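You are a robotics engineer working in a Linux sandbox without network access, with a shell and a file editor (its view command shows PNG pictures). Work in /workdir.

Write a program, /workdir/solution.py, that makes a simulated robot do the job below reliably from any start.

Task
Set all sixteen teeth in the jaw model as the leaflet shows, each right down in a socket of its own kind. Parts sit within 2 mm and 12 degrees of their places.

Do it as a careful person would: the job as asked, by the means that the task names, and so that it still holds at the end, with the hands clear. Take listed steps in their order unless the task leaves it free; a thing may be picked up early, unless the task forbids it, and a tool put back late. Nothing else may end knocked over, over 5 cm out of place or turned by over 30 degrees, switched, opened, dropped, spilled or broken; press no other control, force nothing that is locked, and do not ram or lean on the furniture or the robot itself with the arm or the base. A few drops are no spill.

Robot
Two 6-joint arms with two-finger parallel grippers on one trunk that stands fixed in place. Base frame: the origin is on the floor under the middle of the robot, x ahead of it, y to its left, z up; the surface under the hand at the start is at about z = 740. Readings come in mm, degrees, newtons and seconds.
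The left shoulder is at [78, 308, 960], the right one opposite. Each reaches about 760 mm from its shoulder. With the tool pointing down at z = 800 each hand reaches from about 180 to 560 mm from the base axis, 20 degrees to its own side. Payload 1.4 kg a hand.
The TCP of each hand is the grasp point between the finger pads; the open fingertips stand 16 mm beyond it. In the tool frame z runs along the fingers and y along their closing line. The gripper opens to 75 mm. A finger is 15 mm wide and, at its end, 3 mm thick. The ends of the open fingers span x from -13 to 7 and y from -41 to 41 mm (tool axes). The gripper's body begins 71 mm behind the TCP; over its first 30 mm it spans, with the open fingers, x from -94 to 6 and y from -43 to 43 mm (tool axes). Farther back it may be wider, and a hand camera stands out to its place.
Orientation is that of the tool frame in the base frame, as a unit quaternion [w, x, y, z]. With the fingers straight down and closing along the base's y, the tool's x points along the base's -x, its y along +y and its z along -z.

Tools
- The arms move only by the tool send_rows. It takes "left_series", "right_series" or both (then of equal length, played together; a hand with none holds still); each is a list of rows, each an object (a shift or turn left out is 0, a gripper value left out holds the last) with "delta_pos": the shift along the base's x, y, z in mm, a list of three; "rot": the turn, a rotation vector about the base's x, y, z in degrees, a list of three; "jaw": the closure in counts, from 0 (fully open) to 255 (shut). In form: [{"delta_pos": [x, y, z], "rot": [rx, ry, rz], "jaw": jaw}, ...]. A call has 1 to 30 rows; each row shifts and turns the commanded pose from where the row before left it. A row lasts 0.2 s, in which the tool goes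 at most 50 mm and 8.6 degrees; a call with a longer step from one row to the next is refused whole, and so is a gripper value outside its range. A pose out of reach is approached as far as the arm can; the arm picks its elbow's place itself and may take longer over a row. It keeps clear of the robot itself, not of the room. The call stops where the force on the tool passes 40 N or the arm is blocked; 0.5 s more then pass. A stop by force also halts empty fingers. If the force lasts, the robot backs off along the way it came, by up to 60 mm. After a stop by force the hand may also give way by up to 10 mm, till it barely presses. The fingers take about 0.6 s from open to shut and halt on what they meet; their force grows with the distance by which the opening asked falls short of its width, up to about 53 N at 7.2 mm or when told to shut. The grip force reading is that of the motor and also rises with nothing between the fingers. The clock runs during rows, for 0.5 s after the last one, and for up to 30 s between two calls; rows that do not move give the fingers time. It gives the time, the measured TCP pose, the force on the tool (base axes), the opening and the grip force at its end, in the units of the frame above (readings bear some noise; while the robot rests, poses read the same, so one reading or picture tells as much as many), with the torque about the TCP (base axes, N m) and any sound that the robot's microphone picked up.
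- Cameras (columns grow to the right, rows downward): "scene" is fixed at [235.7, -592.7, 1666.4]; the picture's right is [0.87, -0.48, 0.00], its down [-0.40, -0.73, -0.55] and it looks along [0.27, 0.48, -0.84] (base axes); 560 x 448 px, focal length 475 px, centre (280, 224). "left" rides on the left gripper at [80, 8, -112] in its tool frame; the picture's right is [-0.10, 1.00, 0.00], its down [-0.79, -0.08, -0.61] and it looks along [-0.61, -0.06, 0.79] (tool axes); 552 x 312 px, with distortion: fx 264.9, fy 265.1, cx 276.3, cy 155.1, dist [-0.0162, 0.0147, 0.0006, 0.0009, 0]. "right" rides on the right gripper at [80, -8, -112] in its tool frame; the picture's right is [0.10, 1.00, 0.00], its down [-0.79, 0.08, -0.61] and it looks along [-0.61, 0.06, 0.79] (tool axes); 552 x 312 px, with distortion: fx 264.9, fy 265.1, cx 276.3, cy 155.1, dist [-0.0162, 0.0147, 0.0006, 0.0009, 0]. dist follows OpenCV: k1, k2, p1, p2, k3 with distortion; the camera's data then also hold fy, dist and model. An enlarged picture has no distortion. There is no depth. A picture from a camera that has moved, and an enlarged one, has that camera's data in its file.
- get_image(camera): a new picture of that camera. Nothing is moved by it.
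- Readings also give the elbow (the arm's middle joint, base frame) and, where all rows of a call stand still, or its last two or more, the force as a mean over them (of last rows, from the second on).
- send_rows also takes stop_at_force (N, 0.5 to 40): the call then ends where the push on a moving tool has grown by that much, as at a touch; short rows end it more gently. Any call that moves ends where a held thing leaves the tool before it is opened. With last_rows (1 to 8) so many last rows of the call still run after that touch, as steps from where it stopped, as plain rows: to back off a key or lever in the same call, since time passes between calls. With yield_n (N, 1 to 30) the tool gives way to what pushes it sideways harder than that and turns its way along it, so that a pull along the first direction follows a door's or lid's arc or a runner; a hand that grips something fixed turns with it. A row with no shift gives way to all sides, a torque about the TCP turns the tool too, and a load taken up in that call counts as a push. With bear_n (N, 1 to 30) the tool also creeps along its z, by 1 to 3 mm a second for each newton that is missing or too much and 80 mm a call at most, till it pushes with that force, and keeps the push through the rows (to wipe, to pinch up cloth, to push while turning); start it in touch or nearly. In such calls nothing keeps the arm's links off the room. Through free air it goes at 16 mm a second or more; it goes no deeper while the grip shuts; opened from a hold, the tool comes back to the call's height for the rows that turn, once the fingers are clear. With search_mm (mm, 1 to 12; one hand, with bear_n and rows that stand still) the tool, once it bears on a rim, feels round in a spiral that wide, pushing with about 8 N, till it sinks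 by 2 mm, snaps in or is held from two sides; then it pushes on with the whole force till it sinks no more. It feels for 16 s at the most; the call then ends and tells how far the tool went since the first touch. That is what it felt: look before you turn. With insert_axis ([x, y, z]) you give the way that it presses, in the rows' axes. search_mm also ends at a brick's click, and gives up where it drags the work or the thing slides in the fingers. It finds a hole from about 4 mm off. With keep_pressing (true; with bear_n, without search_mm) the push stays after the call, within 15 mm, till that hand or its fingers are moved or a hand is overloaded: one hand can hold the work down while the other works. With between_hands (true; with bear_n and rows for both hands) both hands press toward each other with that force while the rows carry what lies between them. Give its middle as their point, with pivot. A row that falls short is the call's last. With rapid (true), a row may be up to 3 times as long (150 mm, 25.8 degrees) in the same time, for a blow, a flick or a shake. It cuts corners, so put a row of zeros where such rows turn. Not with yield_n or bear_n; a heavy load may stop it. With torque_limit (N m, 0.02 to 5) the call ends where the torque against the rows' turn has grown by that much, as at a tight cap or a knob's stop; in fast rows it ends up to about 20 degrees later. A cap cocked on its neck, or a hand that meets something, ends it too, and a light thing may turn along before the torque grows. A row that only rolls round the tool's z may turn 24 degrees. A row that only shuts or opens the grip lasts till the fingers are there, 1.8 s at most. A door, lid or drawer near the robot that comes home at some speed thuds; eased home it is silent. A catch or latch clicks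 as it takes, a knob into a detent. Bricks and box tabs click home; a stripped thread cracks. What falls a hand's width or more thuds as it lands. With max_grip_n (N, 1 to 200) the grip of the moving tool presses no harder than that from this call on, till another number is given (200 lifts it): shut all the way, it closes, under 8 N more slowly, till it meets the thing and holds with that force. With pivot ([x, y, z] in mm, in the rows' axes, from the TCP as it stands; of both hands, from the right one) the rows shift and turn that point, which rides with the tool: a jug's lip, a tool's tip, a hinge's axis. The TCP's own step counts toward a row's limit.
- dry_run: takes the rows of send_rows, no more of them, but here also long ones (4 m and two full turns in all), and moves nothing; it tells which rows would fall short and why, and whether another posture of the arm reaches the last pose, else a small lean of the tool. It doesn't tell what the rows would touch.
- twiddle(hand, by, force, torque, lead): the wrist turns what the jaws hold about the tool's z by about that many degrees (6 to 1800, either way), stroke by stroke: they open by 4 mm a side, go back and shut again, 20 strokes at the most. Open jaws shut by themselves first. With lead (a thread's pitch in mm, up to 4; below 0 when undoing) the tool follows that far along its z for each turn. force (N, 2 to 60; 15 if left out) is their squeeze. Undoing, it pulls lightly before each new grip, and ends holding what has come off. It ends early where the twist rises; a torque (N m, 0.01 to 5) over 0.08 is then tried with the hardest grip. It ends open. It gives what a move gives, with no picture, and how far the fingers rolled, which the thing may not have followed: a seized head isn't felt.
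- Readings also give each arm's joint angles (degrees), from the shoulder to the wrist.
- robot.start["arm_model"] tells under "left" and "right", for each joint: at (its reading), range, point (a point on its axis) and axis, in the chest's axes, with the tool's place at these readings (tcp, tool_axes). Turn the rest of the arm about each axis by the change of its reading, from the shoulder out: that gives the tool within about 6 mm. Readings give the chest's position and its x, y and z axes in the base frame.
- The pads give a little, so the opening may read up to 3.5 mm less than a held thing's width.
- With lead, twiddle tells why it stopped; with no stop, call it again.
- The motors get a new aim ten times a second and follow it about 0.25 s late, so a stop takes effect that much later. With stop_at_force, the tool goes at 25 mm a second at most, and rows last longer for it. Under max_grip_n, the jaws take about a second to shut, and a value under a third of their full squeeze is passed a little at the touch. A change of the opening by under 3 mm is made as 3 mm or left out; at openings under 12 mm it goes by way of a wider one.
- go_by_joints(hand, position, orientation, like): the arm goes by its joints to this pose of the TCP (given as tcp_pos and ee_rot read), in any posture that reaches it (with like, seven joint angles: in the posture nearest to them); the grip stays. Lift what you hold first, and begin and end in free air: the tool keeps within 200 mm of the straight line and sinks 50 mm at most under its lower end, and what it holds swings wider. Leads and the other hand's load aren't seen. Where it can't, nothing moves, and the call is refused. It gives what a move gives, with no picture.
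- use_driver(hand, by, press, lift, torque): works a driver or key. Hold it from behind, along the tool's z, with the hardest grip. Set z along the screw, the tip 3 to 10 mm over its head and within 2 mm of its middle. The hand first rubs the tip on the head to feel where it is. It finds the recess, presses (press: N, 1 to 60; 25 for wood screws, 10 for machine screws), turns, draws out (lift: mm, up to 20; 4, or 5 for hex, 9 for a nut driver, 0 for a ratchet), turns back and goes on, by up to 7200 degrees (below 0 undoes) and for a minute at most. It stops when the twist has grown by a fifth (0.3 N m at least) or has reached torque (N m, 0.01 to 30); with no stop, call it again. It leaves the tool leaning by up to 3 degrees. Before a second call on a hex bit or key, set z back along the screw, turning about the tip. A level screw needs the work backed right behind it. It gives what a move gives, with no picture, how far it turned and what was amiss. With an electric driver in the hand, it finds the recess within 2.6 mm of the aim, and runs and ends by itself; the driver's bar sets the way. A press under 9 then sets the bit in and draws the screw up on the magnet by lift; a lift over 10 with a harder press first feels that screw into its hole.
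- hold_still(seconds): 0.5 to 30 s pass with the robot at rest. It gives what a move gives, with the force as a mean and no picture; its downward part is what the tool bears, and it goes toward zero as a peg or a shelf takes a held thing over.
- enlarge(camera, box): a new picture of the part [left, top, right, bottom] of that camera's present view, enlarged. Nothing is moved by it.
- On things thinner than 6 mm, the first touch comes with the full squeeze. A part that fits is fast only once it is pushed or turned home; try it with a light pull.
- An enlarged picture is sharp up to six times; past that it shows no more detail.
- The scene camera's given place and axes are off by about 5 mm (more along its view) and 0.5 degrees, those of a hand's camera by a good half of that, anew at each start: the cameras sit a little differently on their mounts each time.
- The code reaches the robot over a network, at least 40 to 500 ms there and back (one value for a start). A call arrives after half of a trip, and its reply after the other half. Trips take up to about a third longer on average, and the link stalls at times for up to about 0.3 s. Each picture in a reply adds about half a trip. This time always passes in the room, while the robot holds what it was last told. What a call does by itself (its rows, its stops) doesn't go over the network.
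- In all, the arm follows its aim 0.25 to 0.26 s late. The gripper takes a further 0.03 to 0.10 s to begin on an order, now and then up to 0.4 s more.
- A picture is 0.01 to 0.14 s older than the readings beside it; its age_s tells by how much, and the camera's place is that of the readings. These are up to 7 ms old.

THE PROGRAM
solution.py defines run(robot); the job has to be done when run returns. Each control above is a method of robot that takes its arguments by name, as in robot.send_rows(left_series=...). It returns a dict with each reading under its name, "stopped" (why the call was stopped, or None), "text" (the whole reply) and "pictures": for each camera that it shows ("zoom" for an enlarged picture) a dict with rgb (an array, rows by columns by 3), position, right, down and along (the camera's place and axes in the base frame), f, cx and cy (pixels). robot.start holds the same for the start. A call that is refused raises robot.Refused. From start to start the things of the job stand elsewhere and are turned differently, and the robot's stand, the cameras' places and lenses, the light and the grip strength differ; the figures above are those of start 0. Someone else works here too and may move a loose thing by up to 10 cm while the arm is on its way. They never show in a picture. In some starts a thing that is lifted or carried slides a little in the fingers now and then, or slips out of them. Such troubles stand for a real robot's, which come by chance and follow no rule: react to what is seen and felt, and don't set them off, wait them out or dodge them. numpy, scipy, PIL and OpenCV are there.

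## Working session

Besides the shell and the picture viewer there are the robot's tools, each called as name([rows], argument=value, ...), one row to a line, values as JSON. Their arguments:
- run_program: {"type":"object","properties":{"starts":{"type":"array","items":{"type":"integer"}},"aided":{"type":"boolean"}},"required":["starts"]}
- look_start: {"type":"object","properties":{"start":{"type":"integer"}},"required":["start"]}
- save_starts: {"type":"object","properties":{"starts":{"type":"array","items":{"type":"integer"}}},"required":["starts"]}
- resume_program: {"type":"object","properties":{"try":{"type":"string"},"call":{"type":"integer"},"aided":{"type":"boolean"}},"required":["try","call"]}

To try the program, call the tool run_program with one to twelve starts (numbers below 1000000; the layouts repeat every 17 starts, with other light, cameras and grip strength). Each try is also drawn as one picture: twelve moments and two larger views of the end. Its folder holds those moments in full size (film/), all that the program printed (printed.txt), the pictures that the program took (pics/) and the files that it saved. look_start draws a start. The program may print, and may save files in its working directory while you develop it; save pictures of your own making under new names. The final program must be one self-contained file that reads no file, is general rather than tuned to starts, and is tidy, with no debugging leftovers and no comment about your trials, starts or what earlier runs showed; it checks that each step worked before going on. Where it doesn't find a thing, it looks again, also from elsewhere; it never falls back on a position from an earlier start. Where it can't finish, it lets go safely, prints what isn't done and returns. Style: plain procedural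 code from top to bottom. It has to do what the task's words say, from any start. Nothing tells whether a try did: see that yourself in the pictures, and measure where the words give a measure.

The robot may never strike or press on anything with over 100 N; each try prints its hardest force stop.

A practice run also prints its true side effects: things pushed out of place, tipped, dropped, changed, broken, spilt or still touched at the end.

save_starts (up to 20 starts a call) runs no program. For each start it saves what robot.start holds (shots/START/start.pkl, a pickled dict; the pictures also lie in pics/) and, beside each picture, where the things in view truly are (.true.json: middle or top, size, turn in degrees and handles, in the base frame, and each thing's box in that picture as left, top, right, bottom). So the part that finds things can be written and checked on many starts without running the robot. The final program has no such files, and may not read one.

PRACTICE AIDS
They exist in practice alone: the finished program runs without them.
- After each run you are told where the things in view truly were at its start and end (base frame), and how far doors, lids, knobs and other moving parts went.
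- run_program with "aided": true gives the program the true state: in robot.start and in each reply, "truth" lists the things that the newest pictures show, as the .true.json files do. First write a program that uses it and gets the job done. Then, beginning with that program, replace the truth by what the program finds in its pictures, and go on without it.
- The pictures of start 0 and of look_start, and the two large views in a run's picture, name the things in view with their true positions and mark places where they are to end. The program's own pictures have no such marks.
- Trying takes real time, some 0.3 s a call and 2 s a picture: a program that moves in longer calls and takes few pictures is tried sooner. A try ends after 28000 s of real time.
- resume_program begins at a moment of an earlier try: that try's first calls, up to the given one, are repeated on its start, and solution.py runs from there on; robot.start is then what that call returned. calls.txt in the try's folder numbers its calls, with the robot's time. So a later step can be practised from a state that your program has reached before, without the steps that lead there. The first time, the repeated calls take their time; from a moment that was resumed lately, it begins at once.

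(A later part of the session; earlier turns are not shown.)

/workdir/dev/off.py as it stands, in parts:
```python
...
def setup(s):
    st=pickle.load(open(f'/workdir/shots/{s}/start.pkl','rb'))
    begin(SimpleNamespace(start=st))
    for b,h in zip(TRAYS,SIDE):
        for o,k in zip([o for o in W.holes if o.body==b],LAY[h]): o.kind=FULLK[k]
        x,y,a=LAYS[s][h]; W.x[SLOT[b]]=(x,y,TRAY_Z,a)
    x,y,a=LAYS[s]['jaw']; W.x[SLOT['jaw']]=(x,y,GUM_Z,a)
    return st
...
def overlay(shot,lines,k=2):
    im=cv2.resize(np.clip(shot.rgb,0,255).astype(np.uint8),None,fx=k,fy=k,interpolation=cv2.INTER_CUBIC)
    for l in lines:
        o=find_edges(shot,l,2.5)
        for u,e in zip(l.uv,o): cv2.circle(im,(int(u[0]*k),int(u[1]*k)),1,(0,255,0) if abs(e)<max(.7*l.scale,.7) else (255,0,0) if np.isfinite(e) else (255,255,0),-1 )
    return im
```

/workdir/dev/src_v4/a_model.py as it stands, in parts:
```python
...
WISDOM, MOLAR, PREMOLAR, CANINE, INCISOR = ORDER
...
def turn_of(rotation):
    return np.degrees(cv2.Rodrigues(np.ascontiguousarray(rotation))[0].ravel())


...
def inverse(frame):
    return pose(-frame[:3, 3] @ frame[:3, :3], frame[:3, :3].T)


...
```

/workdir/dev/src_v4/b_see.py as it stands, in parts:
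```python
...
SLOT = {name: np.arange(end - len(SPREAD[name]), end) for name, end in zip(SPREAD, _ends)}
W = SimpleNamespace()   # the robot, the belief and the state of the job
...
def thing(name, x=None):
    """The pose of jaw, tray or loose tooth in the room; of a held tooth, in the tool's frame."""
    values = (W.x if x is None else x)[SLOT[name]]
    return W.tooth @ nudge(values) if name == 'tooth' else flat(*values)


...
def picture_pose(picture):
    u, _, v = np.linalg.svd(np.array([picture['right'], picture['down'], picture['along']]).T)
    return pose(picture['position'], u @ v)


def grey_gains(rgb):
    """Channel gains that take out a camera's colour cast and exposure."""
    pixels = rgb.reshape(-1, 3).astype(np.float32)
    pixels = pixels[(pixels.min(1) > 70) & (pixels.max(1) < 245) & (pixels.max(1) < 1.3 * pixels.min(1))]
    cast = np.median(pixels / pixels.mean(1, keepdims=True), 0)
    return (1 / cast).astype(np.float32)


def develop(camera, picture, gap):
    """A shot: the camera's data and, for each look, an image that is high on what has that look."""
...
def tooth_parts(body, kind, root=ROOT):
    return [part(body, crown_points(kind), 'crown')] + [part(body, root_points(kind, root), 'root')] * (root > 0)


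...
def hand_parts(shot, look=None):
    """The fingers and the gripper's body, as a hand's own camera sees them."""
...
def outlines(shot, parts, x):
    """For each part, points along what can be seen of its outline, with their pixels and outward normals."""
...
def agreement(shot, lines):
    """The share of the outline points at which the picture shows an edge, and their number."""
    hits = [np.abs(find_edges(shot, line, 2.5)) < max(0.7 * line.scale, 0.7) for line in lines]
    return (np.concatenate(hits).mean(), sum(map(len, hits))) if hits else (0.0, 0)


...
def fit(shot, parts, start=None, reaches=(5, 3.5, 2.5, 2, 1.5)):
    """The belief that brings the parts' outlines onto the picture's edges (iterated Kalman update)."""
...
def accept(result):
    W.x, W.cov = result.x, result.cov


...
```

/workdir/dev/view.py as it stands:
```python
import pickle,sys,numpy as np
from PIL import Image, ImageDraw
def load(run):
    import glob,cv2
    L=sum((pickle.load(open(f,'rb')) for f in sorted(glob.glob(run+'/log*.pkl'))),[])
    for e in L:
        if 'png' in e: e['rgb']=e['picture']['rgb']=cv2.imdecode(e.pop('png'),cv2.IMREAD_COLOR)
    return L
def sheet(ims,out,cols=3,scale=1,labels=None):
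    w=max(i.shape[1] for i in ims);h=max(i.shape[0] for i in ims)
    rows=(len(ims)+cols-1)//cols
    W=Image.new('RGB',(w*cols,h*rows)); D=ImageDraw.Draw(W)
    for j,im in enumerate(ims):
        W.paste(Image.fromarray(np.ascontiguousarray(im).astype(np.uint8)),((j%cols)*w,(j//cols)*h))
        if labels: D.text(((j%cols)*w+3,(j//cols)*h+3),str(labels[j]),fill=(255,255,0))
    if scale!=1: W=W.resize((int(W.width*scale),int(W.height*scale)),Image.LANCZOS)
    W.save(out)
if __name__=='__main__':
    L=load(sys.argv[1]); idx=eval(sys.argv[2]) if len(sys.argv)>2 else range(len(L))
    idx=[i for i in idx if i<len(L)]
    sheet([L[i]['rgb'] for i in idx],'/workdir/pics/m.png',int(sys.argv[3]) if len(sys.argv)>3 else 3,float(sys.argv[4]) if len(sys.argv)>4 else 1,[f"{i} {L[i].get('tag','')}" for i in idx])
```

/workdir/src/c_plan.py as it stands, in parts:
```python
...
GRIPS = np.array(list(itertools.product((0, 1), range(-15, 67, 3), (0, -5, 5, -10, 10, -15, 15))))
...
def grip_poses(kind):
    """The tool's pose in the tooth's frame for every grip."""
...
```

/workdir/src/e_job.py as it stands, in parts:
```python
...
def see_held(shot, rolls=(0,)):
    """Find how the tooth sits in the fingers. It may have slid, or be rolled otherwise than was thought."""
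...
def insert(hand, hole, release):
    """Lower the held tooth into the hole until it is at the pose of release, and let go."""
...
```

```bash
cd /workdir && cp solution.py dev/final_b.py && cat dev/chk.py && python3 dev/chk.py <<'EOF'
6804 500 -48 76 501 -90 -71 498 -69 -88 508 -29 59 513 -109 136 524 -13 32 546 -3 -161 533 -124 -32 554 -136 -26 569 5 14 599 10 -171 617 -161 -19 582 -148 -21 636 16 7 649 -172 -18 669 20 6
340004 500 -48 76 501 -89 -70 497 -69 -89 508 -29 59 514 -109 136 524 -13 32 546 -2 20 534 -123 -32 554 -136 -27 569 5 13 599 11 -171 617 -161 -19 583 -147 -21 636 16 7 649 -171 -22 669 20 4
6800 504 -73 91 507 -94 -72 506 -53 -105 515 -34 57 531 -18 -150 519 -114 -45 577 -1 12 554 -8 18 559 -142 -28 538 -129 -34 644 8 -175 621 -168 -20 587 -154 -23 607 4 -171 677 11 5 653 -179 -20
6803 492 -103 69 488 -144 -78 487 -123 -96 502 -85 -129 498 -165 -52 520 -71 -156 568 -60 6 515 -182 141 534 -197 146 544 -64 13 635 -57 -1 593 -229 -27 560 -212 151 598 -57 2 669 -58 179 623 -244 -26
6806 509 90 -110 507 48 102 514 29 120 505 69 -93 530 12 147 522 109 43 542 123 -149 575 -7 165 552 1 159 563 135 -155 591 146 -161 605 -13 168 641 -19 170 626 158 -162 658 168 17 674 -23 172
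6808 496 -31 -125 484 -71 88 486 -91 106 487 -50 -107 498 -112 133 514 -16 -152 560 -1 -170 517 -128 144 537 -140 -29 536 -7 17 627 6 -176 598 -169 -22 564 -154 -24 590 3 -174 629 -181 159 660 8 2
6809 493 127 -104 495 85 108 504 67 126 492 106 -88 521 52 152 505 147 -132 524 163 -144 568 37 171 544 43 163 544 177 -150 571 190 -155 598 33 175 635 31 -3 605 206 -157 635 219 -157 668 29 177
6810 511 -38 -103 512 -80 -72 509 -59 -88 518 -19 -122 535 -3 -149 524 -99 136 557 7 20 544 -114 147 565 -126 154 580 14 14 610 20 -171 627 -151 161 593 -138 158 646 26 6 659 -162 161 680 29 6
6813 498 134 -84 503 113 110 514 95 128 499 154 -101 532 81 156 509 175 -128 555 74 167 526 193 -140 579 70 174 545 207 -146 604 240 -153 609 68 179 571 223 29 647 68 -180 634 255 -153 680 69 -179
6814 498 -69 -110 494 -110 -77 493 -89 -94 507 -50 -127 505 -130 -50 525 -36 -154 572 -23 8 543 -161 148 523 -147 141 549 -28 14 639 -19 0 602 -192 155 570 -176 152 602 -20 3 633 -207 155 673 -18 1
EOF
ls runs/029_start6806/pics | grep png | sed -n 1,110p | tr '\n' ' '
```

```text
import numpy as np,sys
from scipy.optimize import least_squares, linear_sum_assignment
exec(open('/workdir/src/a_model.py').read())
K=[INCISOR]*4+[CANINE]*2+[PREMOLAR]*4+[MOLAR]*4+[WISDOM]*2
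S=[(k,x,s*y,s*a) for s in (1,-1) for k,x,y,a in SOCKETS]; P=np.array([s[1:] for s in S])
for line in sys.stdin:
    n,*v=line.split(); T=np.array(v,float).reshape(16,3)
    d=T[14:,:2].mean(0)-T[:4,:2].mean(0); p=np.array([*T[:4,:2].mean(0),np.degrees(np.arctan2(d[1],d[0]))])
    at=lambda p: carry(flat(p[0],p[1],0,p[2]),P*[1,1,0])[:,:2]
    j=linear_sum_assignment(np.linalg.norm(T[:,None,:2]-at(p),axis=2))[1]
    p=least_squares(lambda p:(at(p)[j]-T[:,:2]).ravel(),p).x
    print(n,'kinds',all(S[b][0]==k for b,k in zip(j,K)),'max mm %.1f'%np.linalg.norm(at(p)[j]-T[:,:2],axis=1).max(),'max deg %.1f'%abs((T[:,2]-P[j,2]-p[2]+90)%180-90).max())
6804 kinds True max mm 0.7 max deg 1.3
340004 kinds True max mm 0.9 max deg 3.6
6800 kinds True max mm 0.8 max deg 1.0
6803 kinds True max mm 0.9 max deg 1.1
6806 kinds True max mm 0.8 max deg 1.7
6808 kinds True max mm 0.7 max deg 1.1
6809 kinds True max mm 0.7 max deg 2.1
6810 kinds True max mm 0.8 max deg 1.8
6813 kinds True max mm 0.7 max deg 1.9
6814 kinds True max mm 0.8 max deg 1.2
000_left.png 000_right.png 000_scene.png 004_scene.png 007_zoom.png 008_zoom.png 011_zoom.png 014_zoom.png 017_zoom.png 019_zoom.png 022_zoom.png 024_zoom.png 027_zoom.png 032_zoom.png 033_zoom.png 036_zoom.png 039_zoom.png 041_zoom.png 044_zoom.png 046_zoom.png 049_zoom.png 054_zoom.png 057_zoom.png 067_zoom.png 070_zoom.png 072_zoom.png 083_zoom.png 091_zoom.png 096_zoom.png 100_zoom.png 102_zoom.png 113_zoom.png 116_zoom.png 118_zoom.png 127_zoom.png 131_zoom.png 133_zoom.png 141_zoom.png 143_zoom.png 145_zoom.png 155_zoom.png 161_zoom.png 163_zoom.png 170_zoom.png 174_zoom.png 176_zoom.png 182_zoom.png 188_zoom.png 190_zoom.png 199_zoom.png 201_zoom.png 203_zoom.png 211_zoom.png 216_zoom.png 218_zoom.png 225_zoom.png 227_zoom.png 230_zoom.png 235_zoom.png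 244_zoom.png 248_zoom.png 250_zoom.png 252_zoom.png 256_zoom.png 259_zoom.png 261_zoom.png 263_zoom.png 266_zoom.png 268_zoom.png 274_zoom.png 276_zoom.png 278_zoom.png 280_zoom.png 284_zoom.png 286_zoom.png 299_zoom.png 301_zoom.png 303_zoom.png 305_zoom.png 309_zoom.png 311_zoom.png 316_zoom.png 318_zoom.png 320_zoom.png 330_zoom.png 334_zoom.png 336_zoom.png 344_zoom.png 346_zoom.png 348_zoom.png 355_zoom.png 360_zoom.png 362_zoom.png 369_zoom.png 372_zoom.png 374_zoom.png 381_zoom.png 386_zoom.png 388_zoom.png 394_zoom.png 398_zoom.png 400_zoom.png 407_zoom.png 412_zoom.png 414_zoom.png 422_zoom.png 425_zoom.png 427_zoom.png 433_zoom.png 439_zoom.png 
```

View /workdir/runs/029_start6806/film.png

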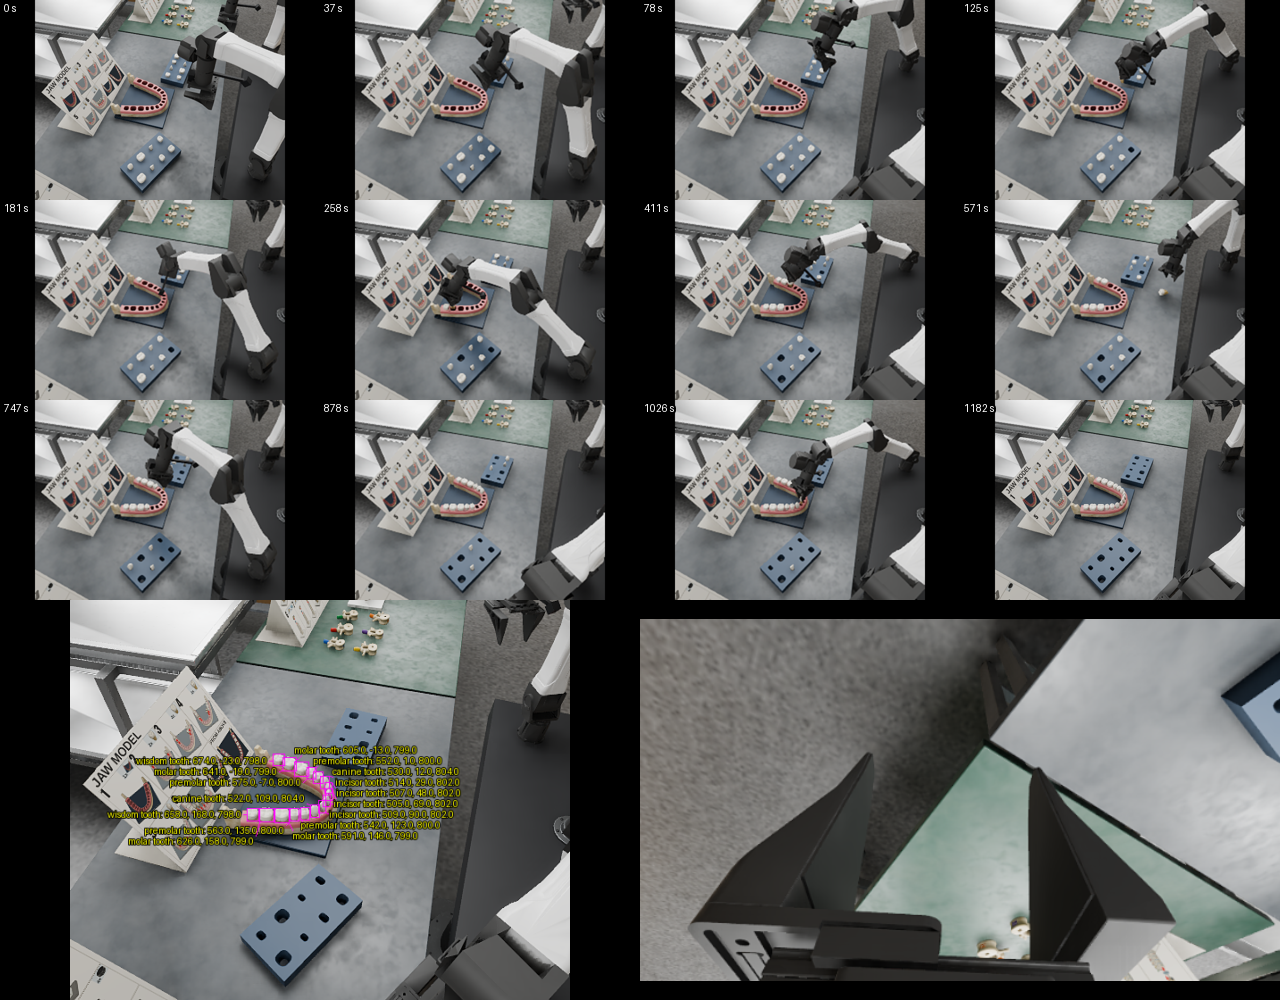

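```bash
cd /workdir && python3 - <<'EOF'
import sys; sys.path.insert(0,'dev')
from view import sheet
from PIL import Image
import numpy as np
ids=[216,218,225,227,230,235,244,248,250,252,256,259,261,263,266,268,274,276]
sheet([np.array(Image.open(f'runs/029_start6806/pics/{i:03d}_zoom.png').convert('RGB')) for i in ids],'pics/m.png',3,0.85,ids)
EOF
sed -n 214,300p runs/029_start6806/calls.txt | tr '\n' ';'
```

```text
214 447.9 s enlarge;215 449.5 s send_rows;216 451.0 s send_rows;217 454.1 s send_rows;218 454.5 s enlarge;219 458.6 s send_rows;220 459.1 s enlarge;221 461.8 s send_rows;222 462.3 s enlarge;223 466.1 s send_rows;224 466.5 s enlarge;225 473.4 s send_rows;226 477.6 s send_rows;227 478.1 s enlarge;228 481.7 s send_rows;229 482.1 s enlarge;230 484.3 s send_rows;231 486.9 s send_rows;232 488.3 s send_rows;233 490.7 s send_rows;234 491.3 s enlarge;235 495.8 s send_rows;236 496.3 s enlarge;237 499.8 s send_rows;238 500.3 s enlarge;239 503.9 s send_rows;240 504.4 s enlarge;241 510.4 s send_rows;242 513.6 s send_rows;243 514.0 s enlarge;244 517.8 s send_rows;245 518.2 s enlarge;246 520.1 s send_rows;247 521.5 s send_rows;248 523.6 s send_rows;249 526.4 s send_rows;250 533.5 s send_rows;251 536.0 s send_rows;252 537.4 s send_rows;253 538.8 s send_rows;254 541.4 s send_rows;255 542.7 s send_rows;256 547.6 s send_rows;257 548.1 s enlarge;258 552.6 s send_rows;259 553.1 s enlarge;260 557.8 s send_rows;261 558.3 s enlarge;262 562.4 s send_rows;263 562.9 s enlarge;264 570.5 s send_rows;265 576.0 s send_rows;266 576.5 s enlarge;267 579.0 s send_rows;268 579.5 s enlarge;269 580.9 s send_rows;270 582.3 s send_rows;271 584.1 s send_rows;272 586.9 s send_rows;273 587.4 s enlarge;274 592.6 s send_rows;275 593.1 s enlarge;276 597.0 s send_rows;277 597.4 s enlarge;278 598.9 s send_rows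;279 600.1 s send_rows;280 601.2 s send_rows;281 602.5 s send_rows;282 604.2 s send_rows;283 605.4 s send_rows;284 607.1 s send_rows;285 609.3 s send_rows;286 609.8 s enlarge;287 612.7 s send_rows;288 619.1 s send_rows;289 626.1 s send_rows;290 626.5 s enlarge;291 628.8 s send_rows;292 629.4 s enlarge;293 630.9 s send_rows;294 632.4 s send_rows;295 633.5 s send_rows;296 634.8 s send_rows;297 636.6 s send_rows;298 638.8 s send_rows;299 639.2 s enlarge;300 645.8 s send_rows;
```

View /workdir/pics/m.png

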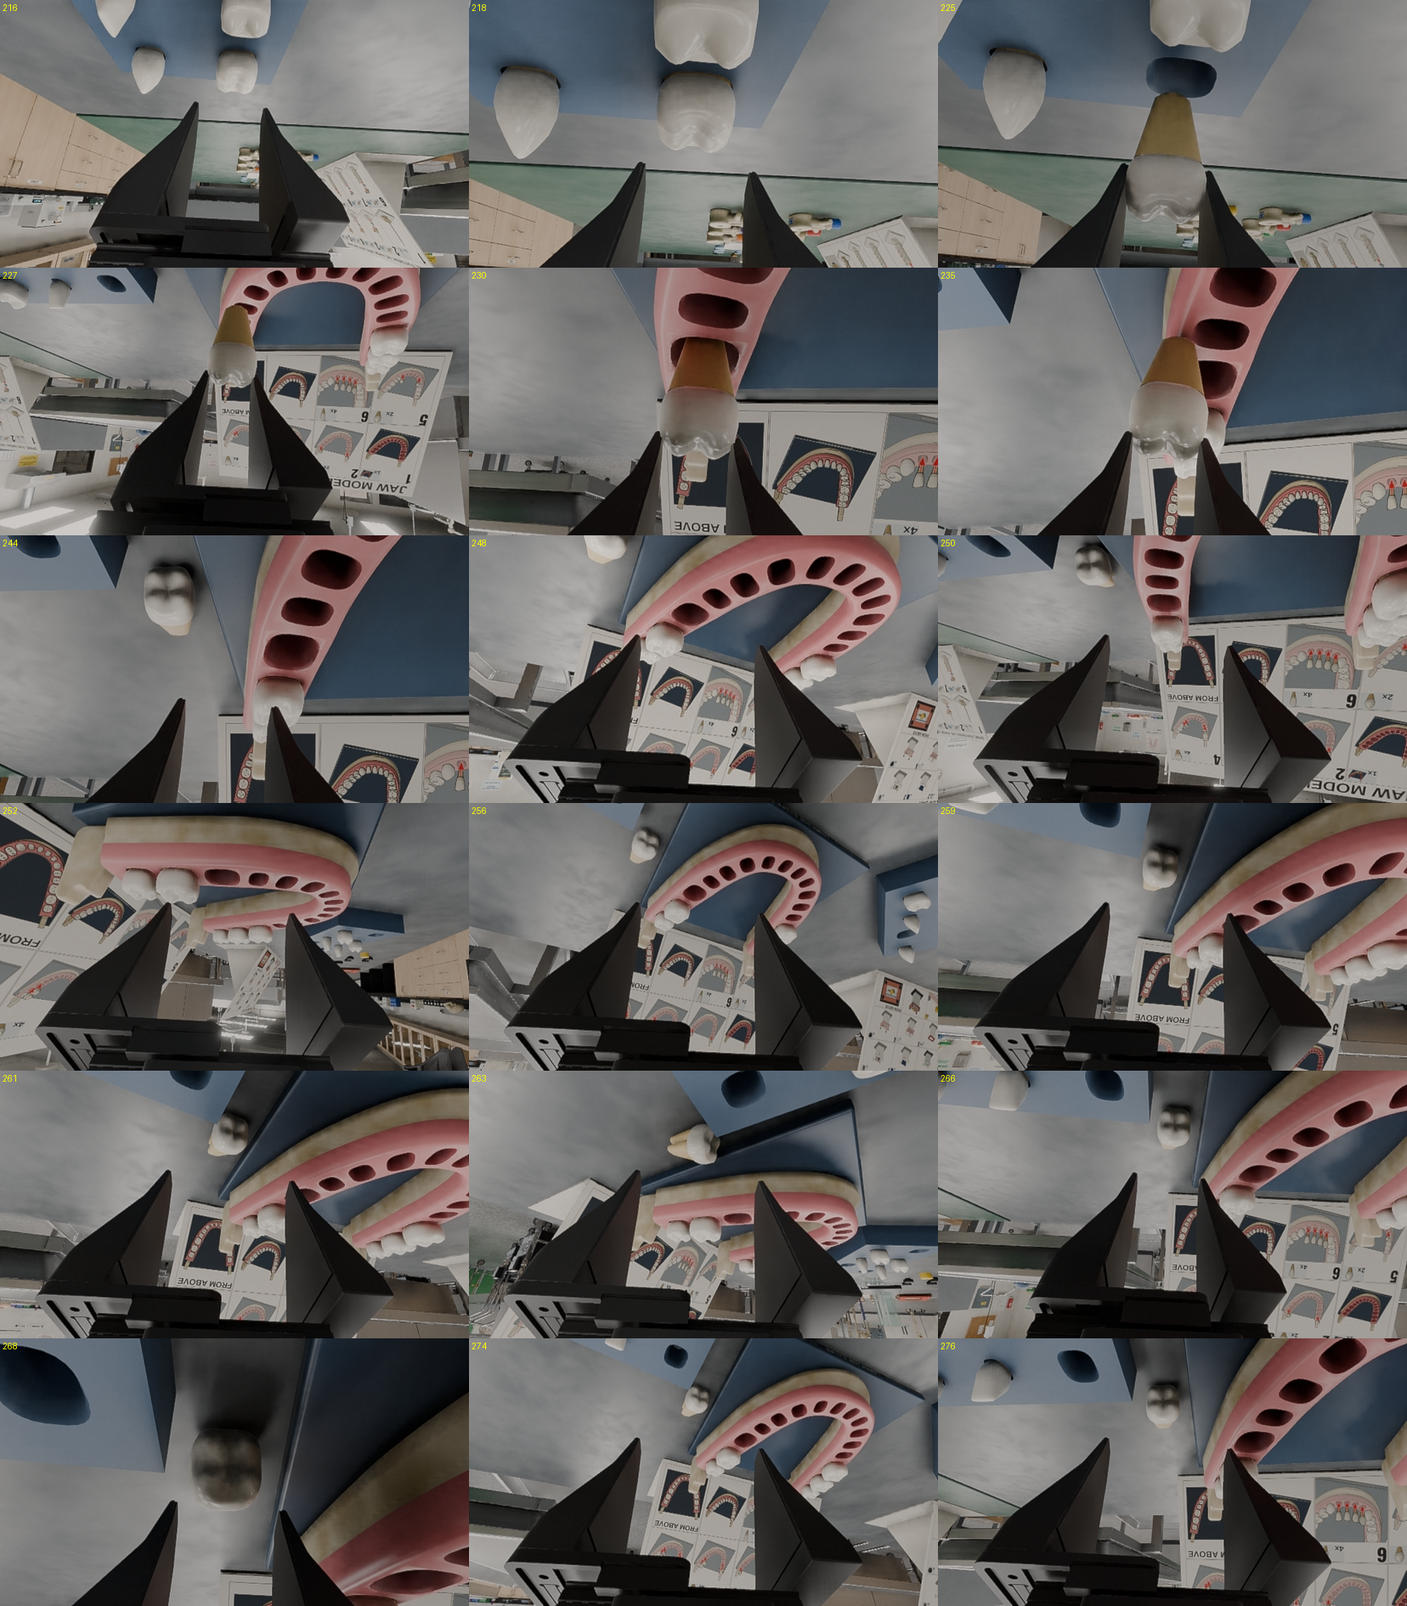

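```bash
cd /workdir && cat dev/replay.py; sed -n 75,353p src/b_see.py; cat runs/029_start6806/pics/230_zoom.json; ls runs/029_start6806
```

```text
exec(open('/workdir/dev/off.py').read())
def replay(run,verbose=True,upto=999,cb=None):
    L=load(run); S=L[2]['state']; s=int(run.split('start')[1])%17; st=pickle.load(open(f'/workdir/shots/{s}/start.pkl','rb')); begin(SimpleNamespace(start=st))
    W.mount,W.gains=S['mount'],S['gains']; out=[]; T=[e for e in L if e['tag'] in('track','experiment') and e['cam']!='scene'][0]['state']
    E=L[-1]['state']
    for b in ('jaw',)+TRAYS: believe(b,E['x'][SLOT[b]],SPREAD[b])
    for h in SIDE: W.x[SLOT[h+' camera']]=E['x'][SLOT[h+' camera']]
    for i,e in enumerate(L[:upto]):
        S=e['state']
        if e['cam']=='scene': continue
        W.holes=copy.deepcopy(S['holes'] if e['tag']!='look_at' else T['holes'])
        W.held,W.gap,W.read=S['held'],S['gap'],S['read']
        if e['tag']=='pick': W.tooth=S['tooth']; believe('tooth',0,[1.2,1.2,1.2,4,4,4]); continue
        W.play,W.q=S['play'],S['q']
        sh=develop(e['cam'],e['picture'],e['gap'])
        if e['tag']=='measure_camera': r=fit(sh,hand_parts(sh,'finger'),None,(12,9,6,4,3,2,1.5)); b='tool'
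        else:
            def near(b):
                p=carry(in_camera(sh,b,W.x),(70,0,0) if b=='jaw' else (0,0,0)); return np.linalg.norm(p)*(3-2*p[2]/np.linalg.norm(p))
            if e['tag']=='look_at':
                b=min(('jaw',)+TRAYS,key=near); r=lock_on(sh,b,scene_parts(sh,b) if b=='jaw' else [rim_part(b)]+hand_parts(sh),.8)
            else:
                p=W.read[e['cam']][:3,3]; b=min(W.holes,key=lambda h:np.linalg.norm((seat(h)[:3,3]-p)[:2])).body
                if W.held or e['tag']=='experiment': b='jaw'
                r=best_fit(sh,scene_parts(sh,b),.65,8)
        if not r.lines: continue
        p=np.concatenate([l.points for l in r.lines]).mean(0)
        a0,a1=in_camera(sh,b,W.x),in_camera(sh,b,r.x); d=carry(inverse(a0)@a1,p)-p
        if verbose and (np.linalg.norm(d)>4 or r.share<.6 or verbose>1): print(i,e['cam'],e['tag'],b,f'q2 {sh.q[2]:.0f} {r.share:.2f}/{r.count} att',getattr(r,'attempt',''),d.round(1))
        if r.share>.5: accept(r)
        out.append((i,e['cam'],b,r.share,d))
        if cb: cb(i,e,sh,b,r)
    return out
if __name__=='__main__':
  for run in sys.argv[2:]:
    print(run); replay('/workdir/runs/'+run,upto=int(sys.argv[1]))
    print({k:(W.x[v].round(0).tolist()) for k,v in SLOT.items() if 'base' in k or 'str' in k or k=='jaw'})


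# ---------------------------------------------------------------- pictures

def picture_pose(picture):
    u, _, v = np.linalg.svd(np.array([picture['right'], picture['down'], picture['along']]).T)
    return pose(picture['position'], u @ v)


def grey_gains(rgb):
    """Channel gains that take out a camera's colour cast and exposure."""
    pixels = rgb.reshape(-1, 3).astype(np.float32)
    pixels = pixels[(pixels.min(1) > 70) & (pixels.max(1) < 245) & (pixels.max(1) < 1.3 * pixels.min(1))]
    cast = np.median(pixels / pixels.mean(1, keepdims=True), 0)
    return (1 / cast).astype(np.float32)


def develop(camera, picture, gap):
    """A shot: the camera's data and, for each look, an image that is high on what has that look."""
    rgb = cv2.GaussianBlur(picture['rgb'].astype(np.float32) * W.gains[camera], (0, 0), 0.7)
    r, g, b = rgb.transpose(2, 0, 1)
    low, high = rgb.min(2), rgb.max(2)
    shot = SimpleNamespace(camera=camera, frame=picture_pose(picture), f=picture['f'], gap=gap, rgb=rgb,
                           centre=np.array([picture['cx'], picture['cy']]), size=np.array(r.shape[::-1]))
    tan = (g - b > 0.2 * (r + 10)) & (r > 60)
    shot.looks = {'crown': 2 * low - high + 0.5 * np.minimum(r - b, 0),
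                  'root': 2 * (g - b) + 0.3 * g,
                  'socket': np.where((r > 1.12 * g) | (g > 150), -g, np.nan),
                  'hole': np.where(b > r, -b, np.nan),
                  'finger': -g,
                  'any': np.dstack([g, b, 3 * (b - r)]),
                  'gum': np.clip((r - np.maximum(g, b)) / 25, 0, 1) * np.clip((g - 60) / 40, 0, 1) * ~tan,
                  'bare root': tan,
                  'tan': np.clip((g - b) / (r + 10), 0, 0.25),
                  'tray': np.clip((b - r) / (b + 20) / 0.2, 0, 1) * np.clip((b - 50) / 40, 0, 1)}
    if camera != 'scene':
        shot.q = joints(camera, shot.frame @ inverse(W.mount[camera]))[0] - W.play[camera]
        travel = np.abs(shot.q - W.last_q.get(camera, shot.q)).max()
        drift(camera + ' joints', 0.06 ** 2 + 0.2 ** 2 * min(travel / 40, 1))
        drift(camera + ' stretch', (shot.q[2] < ELBOWS[0]) * (0.2 ** 2 + min(travel / 20, 1)))
        W.last_q[camera] = shot.q
    return shot


def pixels(shot, points):
    return points[:, :2] / np.maximum(points[:, 2:], 1) * shot.f + shot.centre


def sample(image, uv):
    uv = uv.astype(np.float32) - 0.5
    return cv2.remap(image, uv[..., 0], uv[..., 1], cv2.INTER_LINEAR, borderValue=(np.nan,) * 3)


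# ---------------------------------------------------------------- fitting outlines
# A part is a convex set of points on a body, with a look (or None, if it only hides others).

def part(body, points, look, hole=None):
    return SimpleNamespace(body=body, points=points, look=look, hole=hole)


def hole_part(hole, kind, full):
    if full:
        return part(hole.body, carry(hole.frame, crown_points(kind)), 'crown', hole)
    return part(hole.body, carry(hole.frame, rings([(0, *MOUTH[kind])])), 'socket' if hole.body == 'jaw' else 'hole', hole)


def rim_part(tray):
    return part(tray, np.array([(x * TRAY_HALF[0], y * TRAY_HALF[1], 0.0) for x in (1, -1) for y in (1, -1)]), 'any')


def wall_part(hole):
    """The block of gum or tray round a hole."""
    a, b = np.add(MOUTH[hole.kind], 6) if hole.body == 'jaw' else np.divide(TRAY_HALF, (4, 2))
    return part(hole.body, carry(hole.frame, list(itertools.product((-a, a), (-b, b), (0, TABLE_Z - TRAY_Z)))), None)


def tooth_parts(body, kind, root=ROOT):
    return [part(body, crown_points(kind), 'crown')] + [part(body, root_points(kind, root), 'root')] * (root > 0)


def cover(parts):
    return [part(p.body, p.points, None) for p in parts]


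def body_parts(body):
    if body == 'tooth':
        crowns = [hole_part(hole, hole.kind, True) for hole in W.holes if hole.full]
        return tooth_parts(body, W.loose.kind, W.loose.root) + cover(crowns) + W.loose.walls
    parts = [hole_part(hole, hole.kind, hole.full) for hole in W.holes if hole.body == body]
    return parts if body == 'jaw' else parts + [rim_part(body)]


def hand_parts(shot, look=None):
    """The fingers and the gripper's body, as a hand's own camera sees them."""
    if shot.camera == 'scene':
        return []
    shank = [(x, y, z) for z, back, thick in [(-6, -24, 7), *FINGER[3:]] for x in (back, 7) for y in (0, thick)]
    parts = [part('tool', np.array(list(itertools.product((-94, 8), (-75, 75), (-55, -85))), float), None)]
    for side in (1, -1):
        for points, its_look in ((shank, None), (FINGERTIP, look)):
            parts.append(part('tool', (np.array(points) + [0, shot.gap / 2, 0]) * [1, side, 1], its_look))
    return parts


def outlines(shot, parts, x):
    """For each part, points along what can be seen of its outline, with their pixels and outward normals."""
    frames = {body: in_camera(shot, body, x) for body in {p.body for p in parts}}
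    seen = [carry(frames[p.body], p.points) for p in parts]
    hidden = np.zeros(shot.size[::-1], np.uint8)
    result = []
    depth = [np.linalg.norm(points.mean(0)) + 1000 * ((p.look == 'any') - (p.body == 'held')) for p, points in zip(parts, seen)]
    for i in np.argsort(depth):
        if seen[i][:, 2].min() < 15:
            continue
        corners = pixels(shot, seen[i])
        hull = cv2.convexHull(corners.astype(np.float32), returnPoints=False).ravel()
        if parts[i].look:
            hull = np.append(hull, hull[0])
            sides = np.diff(corners[hull], axis=0)
            lengths = np.linalg.norm(sides, axis=1) + 1e-9
            along = np.append(0, np.cumsum(lengths))
            scale = shot.f / seen[i][:, 2].mean()
            at = np.arange(0.3, along[-1], max(1.5 * scale, 2))
            points = np.stack([np.interp(at, along, column) for column in parts[i].points[hull].T], 1)
            normal = (sides[:, ::-1] * [1, -1] / lengths[:, None])[np.searchsorted(along, at) - 1]
            uv = pixels(shot, carry(frames[parts[i].body], points))
            free = ((uv > 3) & (uv < shot.size - 3)).all(1)
            free[free] = hidden[uv[free, 1].astype(int), uv[free, 0].astype(int)] == 0
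            if free.any():
                result.append(SimpleNamespace(part=parts[i], points=points[free], uv=uv[free], normal=normal[free],
                                              scale=scale, share=free.mean()))
        border = [np.round(np.clip(corners[hull], -5000, 5000)).astype(np.int32)]
        cv2.fillPoly(hidden, border, 1)
        cv2.polylines(hidden, border, True, 1, 2)
    return result


def find_edges(shot, line, reach):
    """How many pixels outside each outline point the picture shows an edge; nan where it shows none."""
    reach = max(reach * line.scale, 2.0)
    steps, half = np.linspace(-reach, reach, 41), max(1.0, reach / 6)
    inner, outer = (sample(shot.looks[line.part.look], line.uv[:, None] + line.normal[:, None] * (steps + d)[:, None])
                    for d in (-half, half))
    contrast = np.nan_to_num(inner - outer)
    if contrast.ndim == 3:
        contrast = np.abs(contrast).max(2)
    best = (contrast * (1 - 0.4 * (steps / reach) ** 2)).argmax(1)
    good = (contrast[np.arange(len(best)), best] > 10) & (best > 0) & (best < 40)
    return np.where(good, steps[best], np.nan)


def agreement(shot, lines):
    """The share of the outline points at which the picture shows an edge, and their number."""
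    hits = [np.abs(find_edges(shot, line, 2.5)) < max(0.7 * line.scale, 0.7) for line in lines]
    return (np.concatenate(hits).mean(), sum(map(len, hits))) if hits else (0.0, 0)


def evidence(shot, line, reach, frame, slopes, step):
    """Normal equations from one outline. It may be a little off as a whole: wider, or shifted."""
    offset = find_edges(shot, line, reach)
    good = np.isfinite(offset)
    offset, normal, points = offset[good], line.normal[good], np.pad(line.points[good], ((0, 0), (0, 1)), constant_values=1)
    seen = points @ frame[:3].T
    outward = np.column_stack([normal, -(normal * seen[:, :2]).sum(1) / seen[:, 2]]) * shot.f / seen[:, 2:]
    slope = np.einsum('kij,mj,mi->mk', slopes[:, :3], points, outward)
    rows = np.column_stack([slope, np.hypot(0.15, 0.25 * line.scale) * np.column_stack([normal, np.full(len(normal), 1.5)])])
    weighted = rows.T / (0.4 ** 2 + (0.5 * line.scale) ** 2 + (offset * 3 / reach) ** 2)
    normals = weighted @ np.column_stack([rows, offset + slope @ step])
    normals[-3:, -4:-1] += np.eye(3)
    normals = normals[:-3] - normals[:-3, -4:-1] @ np.linalg.solve(normals[-3:, -4:-1], normals[-3:])
    return normals[:, :-4], normals[:, -1]


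def fit(shot, parts, start=None, reaches=(5, 3.5, 2.5, 2, 1.5)):
    """The belief that brings the parts' outlines onto the picture's edges (iterated Kalman update)."""
    x = (W.x if start is None else start).copy()
    bodies = {p.body for p in parts if p.look}
    names = [body for body in bodies if body in SLOT] + ['tooth'] * ('held' in bodies)
    names += ['scene'] if shot.camera == 'scene' else [shot.camera + what for what in (' joints', ' base', ' stretch', ' camera')]
    used, eye = np.concatenate([SLOT[name] for name in names]), np.eye(len(x))
    for reach in reaches:
        frames = {body: in_camera(shot, body, x) for body in bodies}
        slopes = {body: np.array([(in_camera(shot, body, x + 0.01 * eye[k]) - frames[body]) / 0.01 for k in used])
                  for body in bodies}
        information, pull = 0 * eye, 0 * x
        for line in outlines(shot, parts, x):
            more, towards = evidence(shot, line, reach, frames[line.part.body], slopes[line.part.body], (x - W.x)[used])
            information[np.ix_(used, used)] += more
            pull[used] += towards
        cov = np.linalg.solve(eye + W.cov @ information, W.cov)
        x = W.x + cov @ pull
    lines = outlines(shot, parts, x)
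    share, count = agreement(shot, lines)
    return SimpleNamespace(x=x, cov=(cov + cov.T) / 2, lines=lines, share=share, count=count)


def best_fit(shot, parts, enough, tries=20):
    """A fit from the belief and, while none is good enough, from guesses round it."""
    best = None
    for attempt in range(tries):
        guess = W.random.multivariate_normal(W.x, 4 * W.cov, check_valid='ignore') if attempt else W.x
        result = fit(shot, parts, guess, (8, 5, 3.5, 2.5, 2, 1.5))
        if best is None or result.share * result.count > best.share * best.count:
            best = result
        if best.share > enough:
            break
    return best


def accept(result):
    W.x, W.cov = result.x, result.cov


# ---------------------------------------------------------------- searching for jaw and trays

def top_view(shot, x, look, middle, half, z, step):
    """The picture as seen from above on the plane at height z; rows run along x, columns along y."""
    grid = np.arange(-half, half + 1, step)
    points = np.stack(np.meshgrid(middle[0] + grid, middle[1] + grid, [z], indexing='ij'), -1).reshape(-1, 3)
    uv = pixels(shot, carry(inverse(camera_pose(shot, x)), points)).reshape(len(grid), len(grid), 2)
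    return np.nan_to_num(sample(shot.looks[look], uv))


def template(body, yaw, half, step, sharp):
    """High where the gum, or a tray's top, would show from above; low round about, and in the holes if the picture is sharp."""
    image = np.zeros((2 * int(half / step) + 1,) * 2, np.float32)

    def corners(points):
        return [np.round(carry(flat(0, 0, 0, yaw), points)[:, 1::-1] / step + len(image) // 2).astype(np.int32)]

    holes = [hole for hole in W.holes if hole.body == body]
    if body == 'jaw':
        arch = corners(sorted((hole.frame[:3, 3] for hole in holes), key=lambda place: place[1]))
        cv2.polylines(image, arch, False, -0.5, int(64 / step))
        cv2.polylines(image, arch, False, 1, int(42 / step))
    else:
        for border, value in ((22, -0.7), (0, 1)):
            a, b = np.add(TRAY_HALF, border)
            cv2.fillPoly(image, corners([(a, b, 0), (-a, b, 0), (-a, -b, 0), (a, -b, 0)]), value)
    for hole in holes:
        shows = body != 'jaw' or sharp and not hole.full
        cv2.fillPoly(image, corners(carry(hole.frame, rings([(0, *MOUTH[hole.kind])]))), -1.5 if shows else 0.5)
    return image


def likeliest(shots, x, body, span, yaws, keep_off=()):
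    """The belief x with the body put where one of the pictures most looks like it, within span of its place."""
    step, half = 3, 222 if body == 'jaw' else 165
    span, middle = step * int(span / step), x[SLOT[body]]
    scores = -np.inf
    for shot in shots:
        view = top_view(shot, x, 'gum' if body == 'jaw' else 'tray', middle, span + half, middle[2], step)
        patterns = [template(body, yaw, half, step, shot.camera != 'scene') for yaw in yaws]
        scores = np.maximum(scores, [cv2.matchTemplate(view, pattern, cv2.TM_CCORR) for pattern in patterns])
    grid = np.arange(-span, span + 1, step)
    xs, ys = np.meshgrid(middle[0] + grid, middle[1] + grid, indexing='ij')
    for place, radius in keep_off:
        scores[:, np.hypot(xs - place[0], ys - place[1]) < radius] = -np.inf
    k, i, j = np.unravel_index(scores.argmax(), scores.shape)
    x = x.copy()
    x[SLOT[body]] = xs[i, j], ys[i, j], middle[2], yaws[k]
    return x


def lock_on(shot, body, parts, enough=0.85, tries=54):
    """Fit a body that may be centimetres from where it is believed, from many guesses."""
    best = None
    for attempt in range(tries):
        guess = W.random.multivariate_normal(W.x, W.cov, check_valid='ignore') if attempt > 1 else W.x
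        if attempt % 3 != 1:
            guess = likeliest([shot], guess, body, 60, guess[SLOT[body]][3] + np.arange(-10, 11, 2.5))
            guess[SLOT[body][:2]] += W.random.normal(0, 3, 2)
        result = fit(shot, parts, guess, (9, 7, 5, 3.5, 2.5, 2, 1.5))
        if best is None or result.share * result.count > best.share * best.count:
            best = result
        if best.share > enough:
            break
    return best

{"position": [463.9, 10.1, 887.8], "right": [0.1377, 0.9897, -0.0405], "down": [0.1985, 0.0125, 0.98], "along": [0.9704, -0.143, -0.1948], "f": 423.0, "cx": 276.9, "cy": 249.7, "age_s": 0.073}calls.txt
film
film.png
pics
printed.txt
solution.py
```

```bash
cd /workdir && cat > dev/t53.py <<'EOF'
exec(open('/workdir/dev/off.py').read())
import json,glob
from PIL import Image
def pic(run,name):
    p=json.load(open(f'/workdir/runs/{run}/pics/{name}.json')); p['rgb']=np.array(Image.open(f'/workdir/runs/{run}/pics/{name}.png').convert('RGB')); return p
def prepare(run,hand):
    s=int(run.split('start')[1])%17; setup(s)
    W.gains={c:grey_gains(pic(run,'000_'+c)['rgb']) for c in ('left','right','scene')}
    for f in sorted(glob.glob(f'/workdir/runs/{run}/pics/0[0-6]*zoom.json')):
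        p=pic(run,f.split('/')[-1][:-5])
        if p['f']>500 and (p['position'][1]>0)==(hand=='left'):
            sh=develop(hand,p,75); r=fit(sh,hand_parts(sh,'finger'),None,(12,9,6,4,3,2,1.5)); accept(r); print(f[-14:],p['position'],r.share,W.x[SLOT[hand+' camera']])
if __name__=='__main__':
    run='029_start6806'; prepare(run,'right')
    W.held=SimpleNamespace(hand='right',kind=MOLAR,target=None)
    p=pic(run,'225_zoom'); T=picture_pose(p)@inverse(W.mount['right']); pitch=np.degrees(np.arccos(-T[2,2])); print(pitch)
    k=np.argmin(abs(GRIPS-[0,pitch,0]).sum(1)); W.tooth=inverse(grip_poses(MOLAR)[k]); ims=[]
    for n,g in (('225',29.8),('227',26.5),('230',26.5),('235',26.5)):
        W.gap['right']=g; sh=develop('right',pic(run,n+'_zoom'),g)
        print(n,[(gg,round(agreement(sh,outlines(sh,hand_parts(SimpleNamespace(camera='right',gap=gg),'finger'),W.x))[0],2)) for gg in range(23,33)])
        see_held(sh); t=thing('tooth'); print(n,t[:3,3],turn_of(t[:3,:3]))
        ims.append(overlay(sh,outlines(sh,tooth_parts('held',MOLAR)+hand_parts(sh,'finger'),W.x)))
    sheet(ims,'/workdir/pics/m.png',2,0.65)
EOF
python3 dev/t53.py; for n in 227 230 235 244; do cat runs/029_start6806/pics/${n}_zoom.json; echo; done; sed -n 185,217p runs/029_start6806/calls.txt | tr '\n' ';'
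```

```text
/033_zoom.json [352.1, -245.9, 1086.7] 0.9577464788732394 [ 2.37 -1.5   4.39  0.05  0.05 -0.02]
41.72242445592269
225 [(23, np.float64(0.05)), (24, np.float64(0.05)), (25, np.float64(0.08)), (26, np.float64(0.08)), (27, np.float64(0.13)), (28, np.float64(0.18)), (29, np.float64(0.73)), (30, np.float64(0.76)), (31, np.float64(0.73)), (32, np.float64(0.13))]
225 [ 5.93  0.23 17.82] [   0.23 -138.08    0.5 ]
227 [(23, np.float64(0.05)), (24, np.float64(0.05)), (25, np.float64(0.05)), (26, np.float64(0.35)), (27, np.float64(0.68)), (28, np.float64(0.72)), (29, np.float64(0.52)), (30, np.float64(0.18)), (31, np.float64(0.18)), (32, np.float64(0.17))]
227 [ 6.66  0.53 18.28] [  -0.41 -138.22   -1.07]
230 [(23, np.float64(0.03)), (24, np.float64(0.02)), (25, np.float64(0.05)), (26, np.float64(0.23)), (27, np.float64(0.68)), (28, np.float64(0.68)), (29, np.float64(0.6)), (30, np.float64(0.09)), (31, np.float64(0.09)), (32, np.float64(0.05))]
230 [14.47  0.66 21.91] [  -2.11 -151.24    6.17]
235 [(23, np.float64(0.02)), (24, np.float64(0.03)), (25, np.float64(0.08)), (26, np.float64(0.85)), (27, np.float64(0.95)), (28, np.float64(0.92)), (29, np.float64(0.1)), (30, np.float64(0.06)), (31, np.float64(0.05)), (32, np.float64(0.05))]
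235 [16.63  0.19 20.97] [  -4.23 -151.56    7.45]
{"position": [358.1, 25.8, 931.4], "right": [0.1391, 0.9896, -0.0374], "down": [0.1964, 0.0095, 0.9804], "along": [0.9706, -0.1437, -0.193], "f": 264.8, "cx": 276.9, "cy": 156.4, "age_s": 0.094}
{"position": [463.9, 10.1, 887.8], "right": [0.1377, 0.9897, -0.0405], "down": [0.1985, 0.0125, 0.98], "along": [0.9704, -0.143, -0.1948], "f": 423.0, "cx": 276.9, "cy": 249.7, "age_s": 0.073}
{"position": [454.7, -13.0, 924.3], "right": [0.1328, 0.9904, 0.0395], "down": [0.3864, -0.0885, 0.9181], "along": [0.9127, -0.1066, -0.3944], "f": 423.0, "cx": 276.9, "cy": 249.7, "age_s": 0.064}
{"position": [441.6, -14.5, 934.5], "right": [0.1281, 0.9908, -0.0445], "down": [0.3984, -0.0103, 0.9171], "along": [0.9082, -0.1352, -0.3961], "f": 423.0, "cx": 276.9, "cy": 249.7, "age_s": 0.088}
185 396.2 s send_rows;186 397.4 s send_rows;187 399.3 s send_rows;188 401.4 s send_rows;189 401.9 s enlarge;190 406.8 s send_rows;191 407.2 s enlarge;192 410.9 s send_rows;193 411.3 s enlarge;194 413.8 s send_rows;195 415.1 s send_rows;196 416.4 s send_rows;197 417.6 s send_rows;198 418.1 s enlarge;199 419.9 s send_rows;200 421.1 s send_rows;201 422.3 s send_rows;202 423.5 s send_rows;203 425.8 s send_rows;204 426.9 s send_rows;205 428.6 s send_rows;206 430.8 s send_rows;207 431.4 s enlarge;208 433.7 s send_rows;209 436.4 s send_rows;210 436.9 s enlarge;211 441.0 s send_rows;212 441.4 s enlarge;213 447.4 s send_rows;214 447.9 s enlarge;215 449.5 s send_rows;216 451.0 s send_rows;217 454.1 s send_rows;
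```

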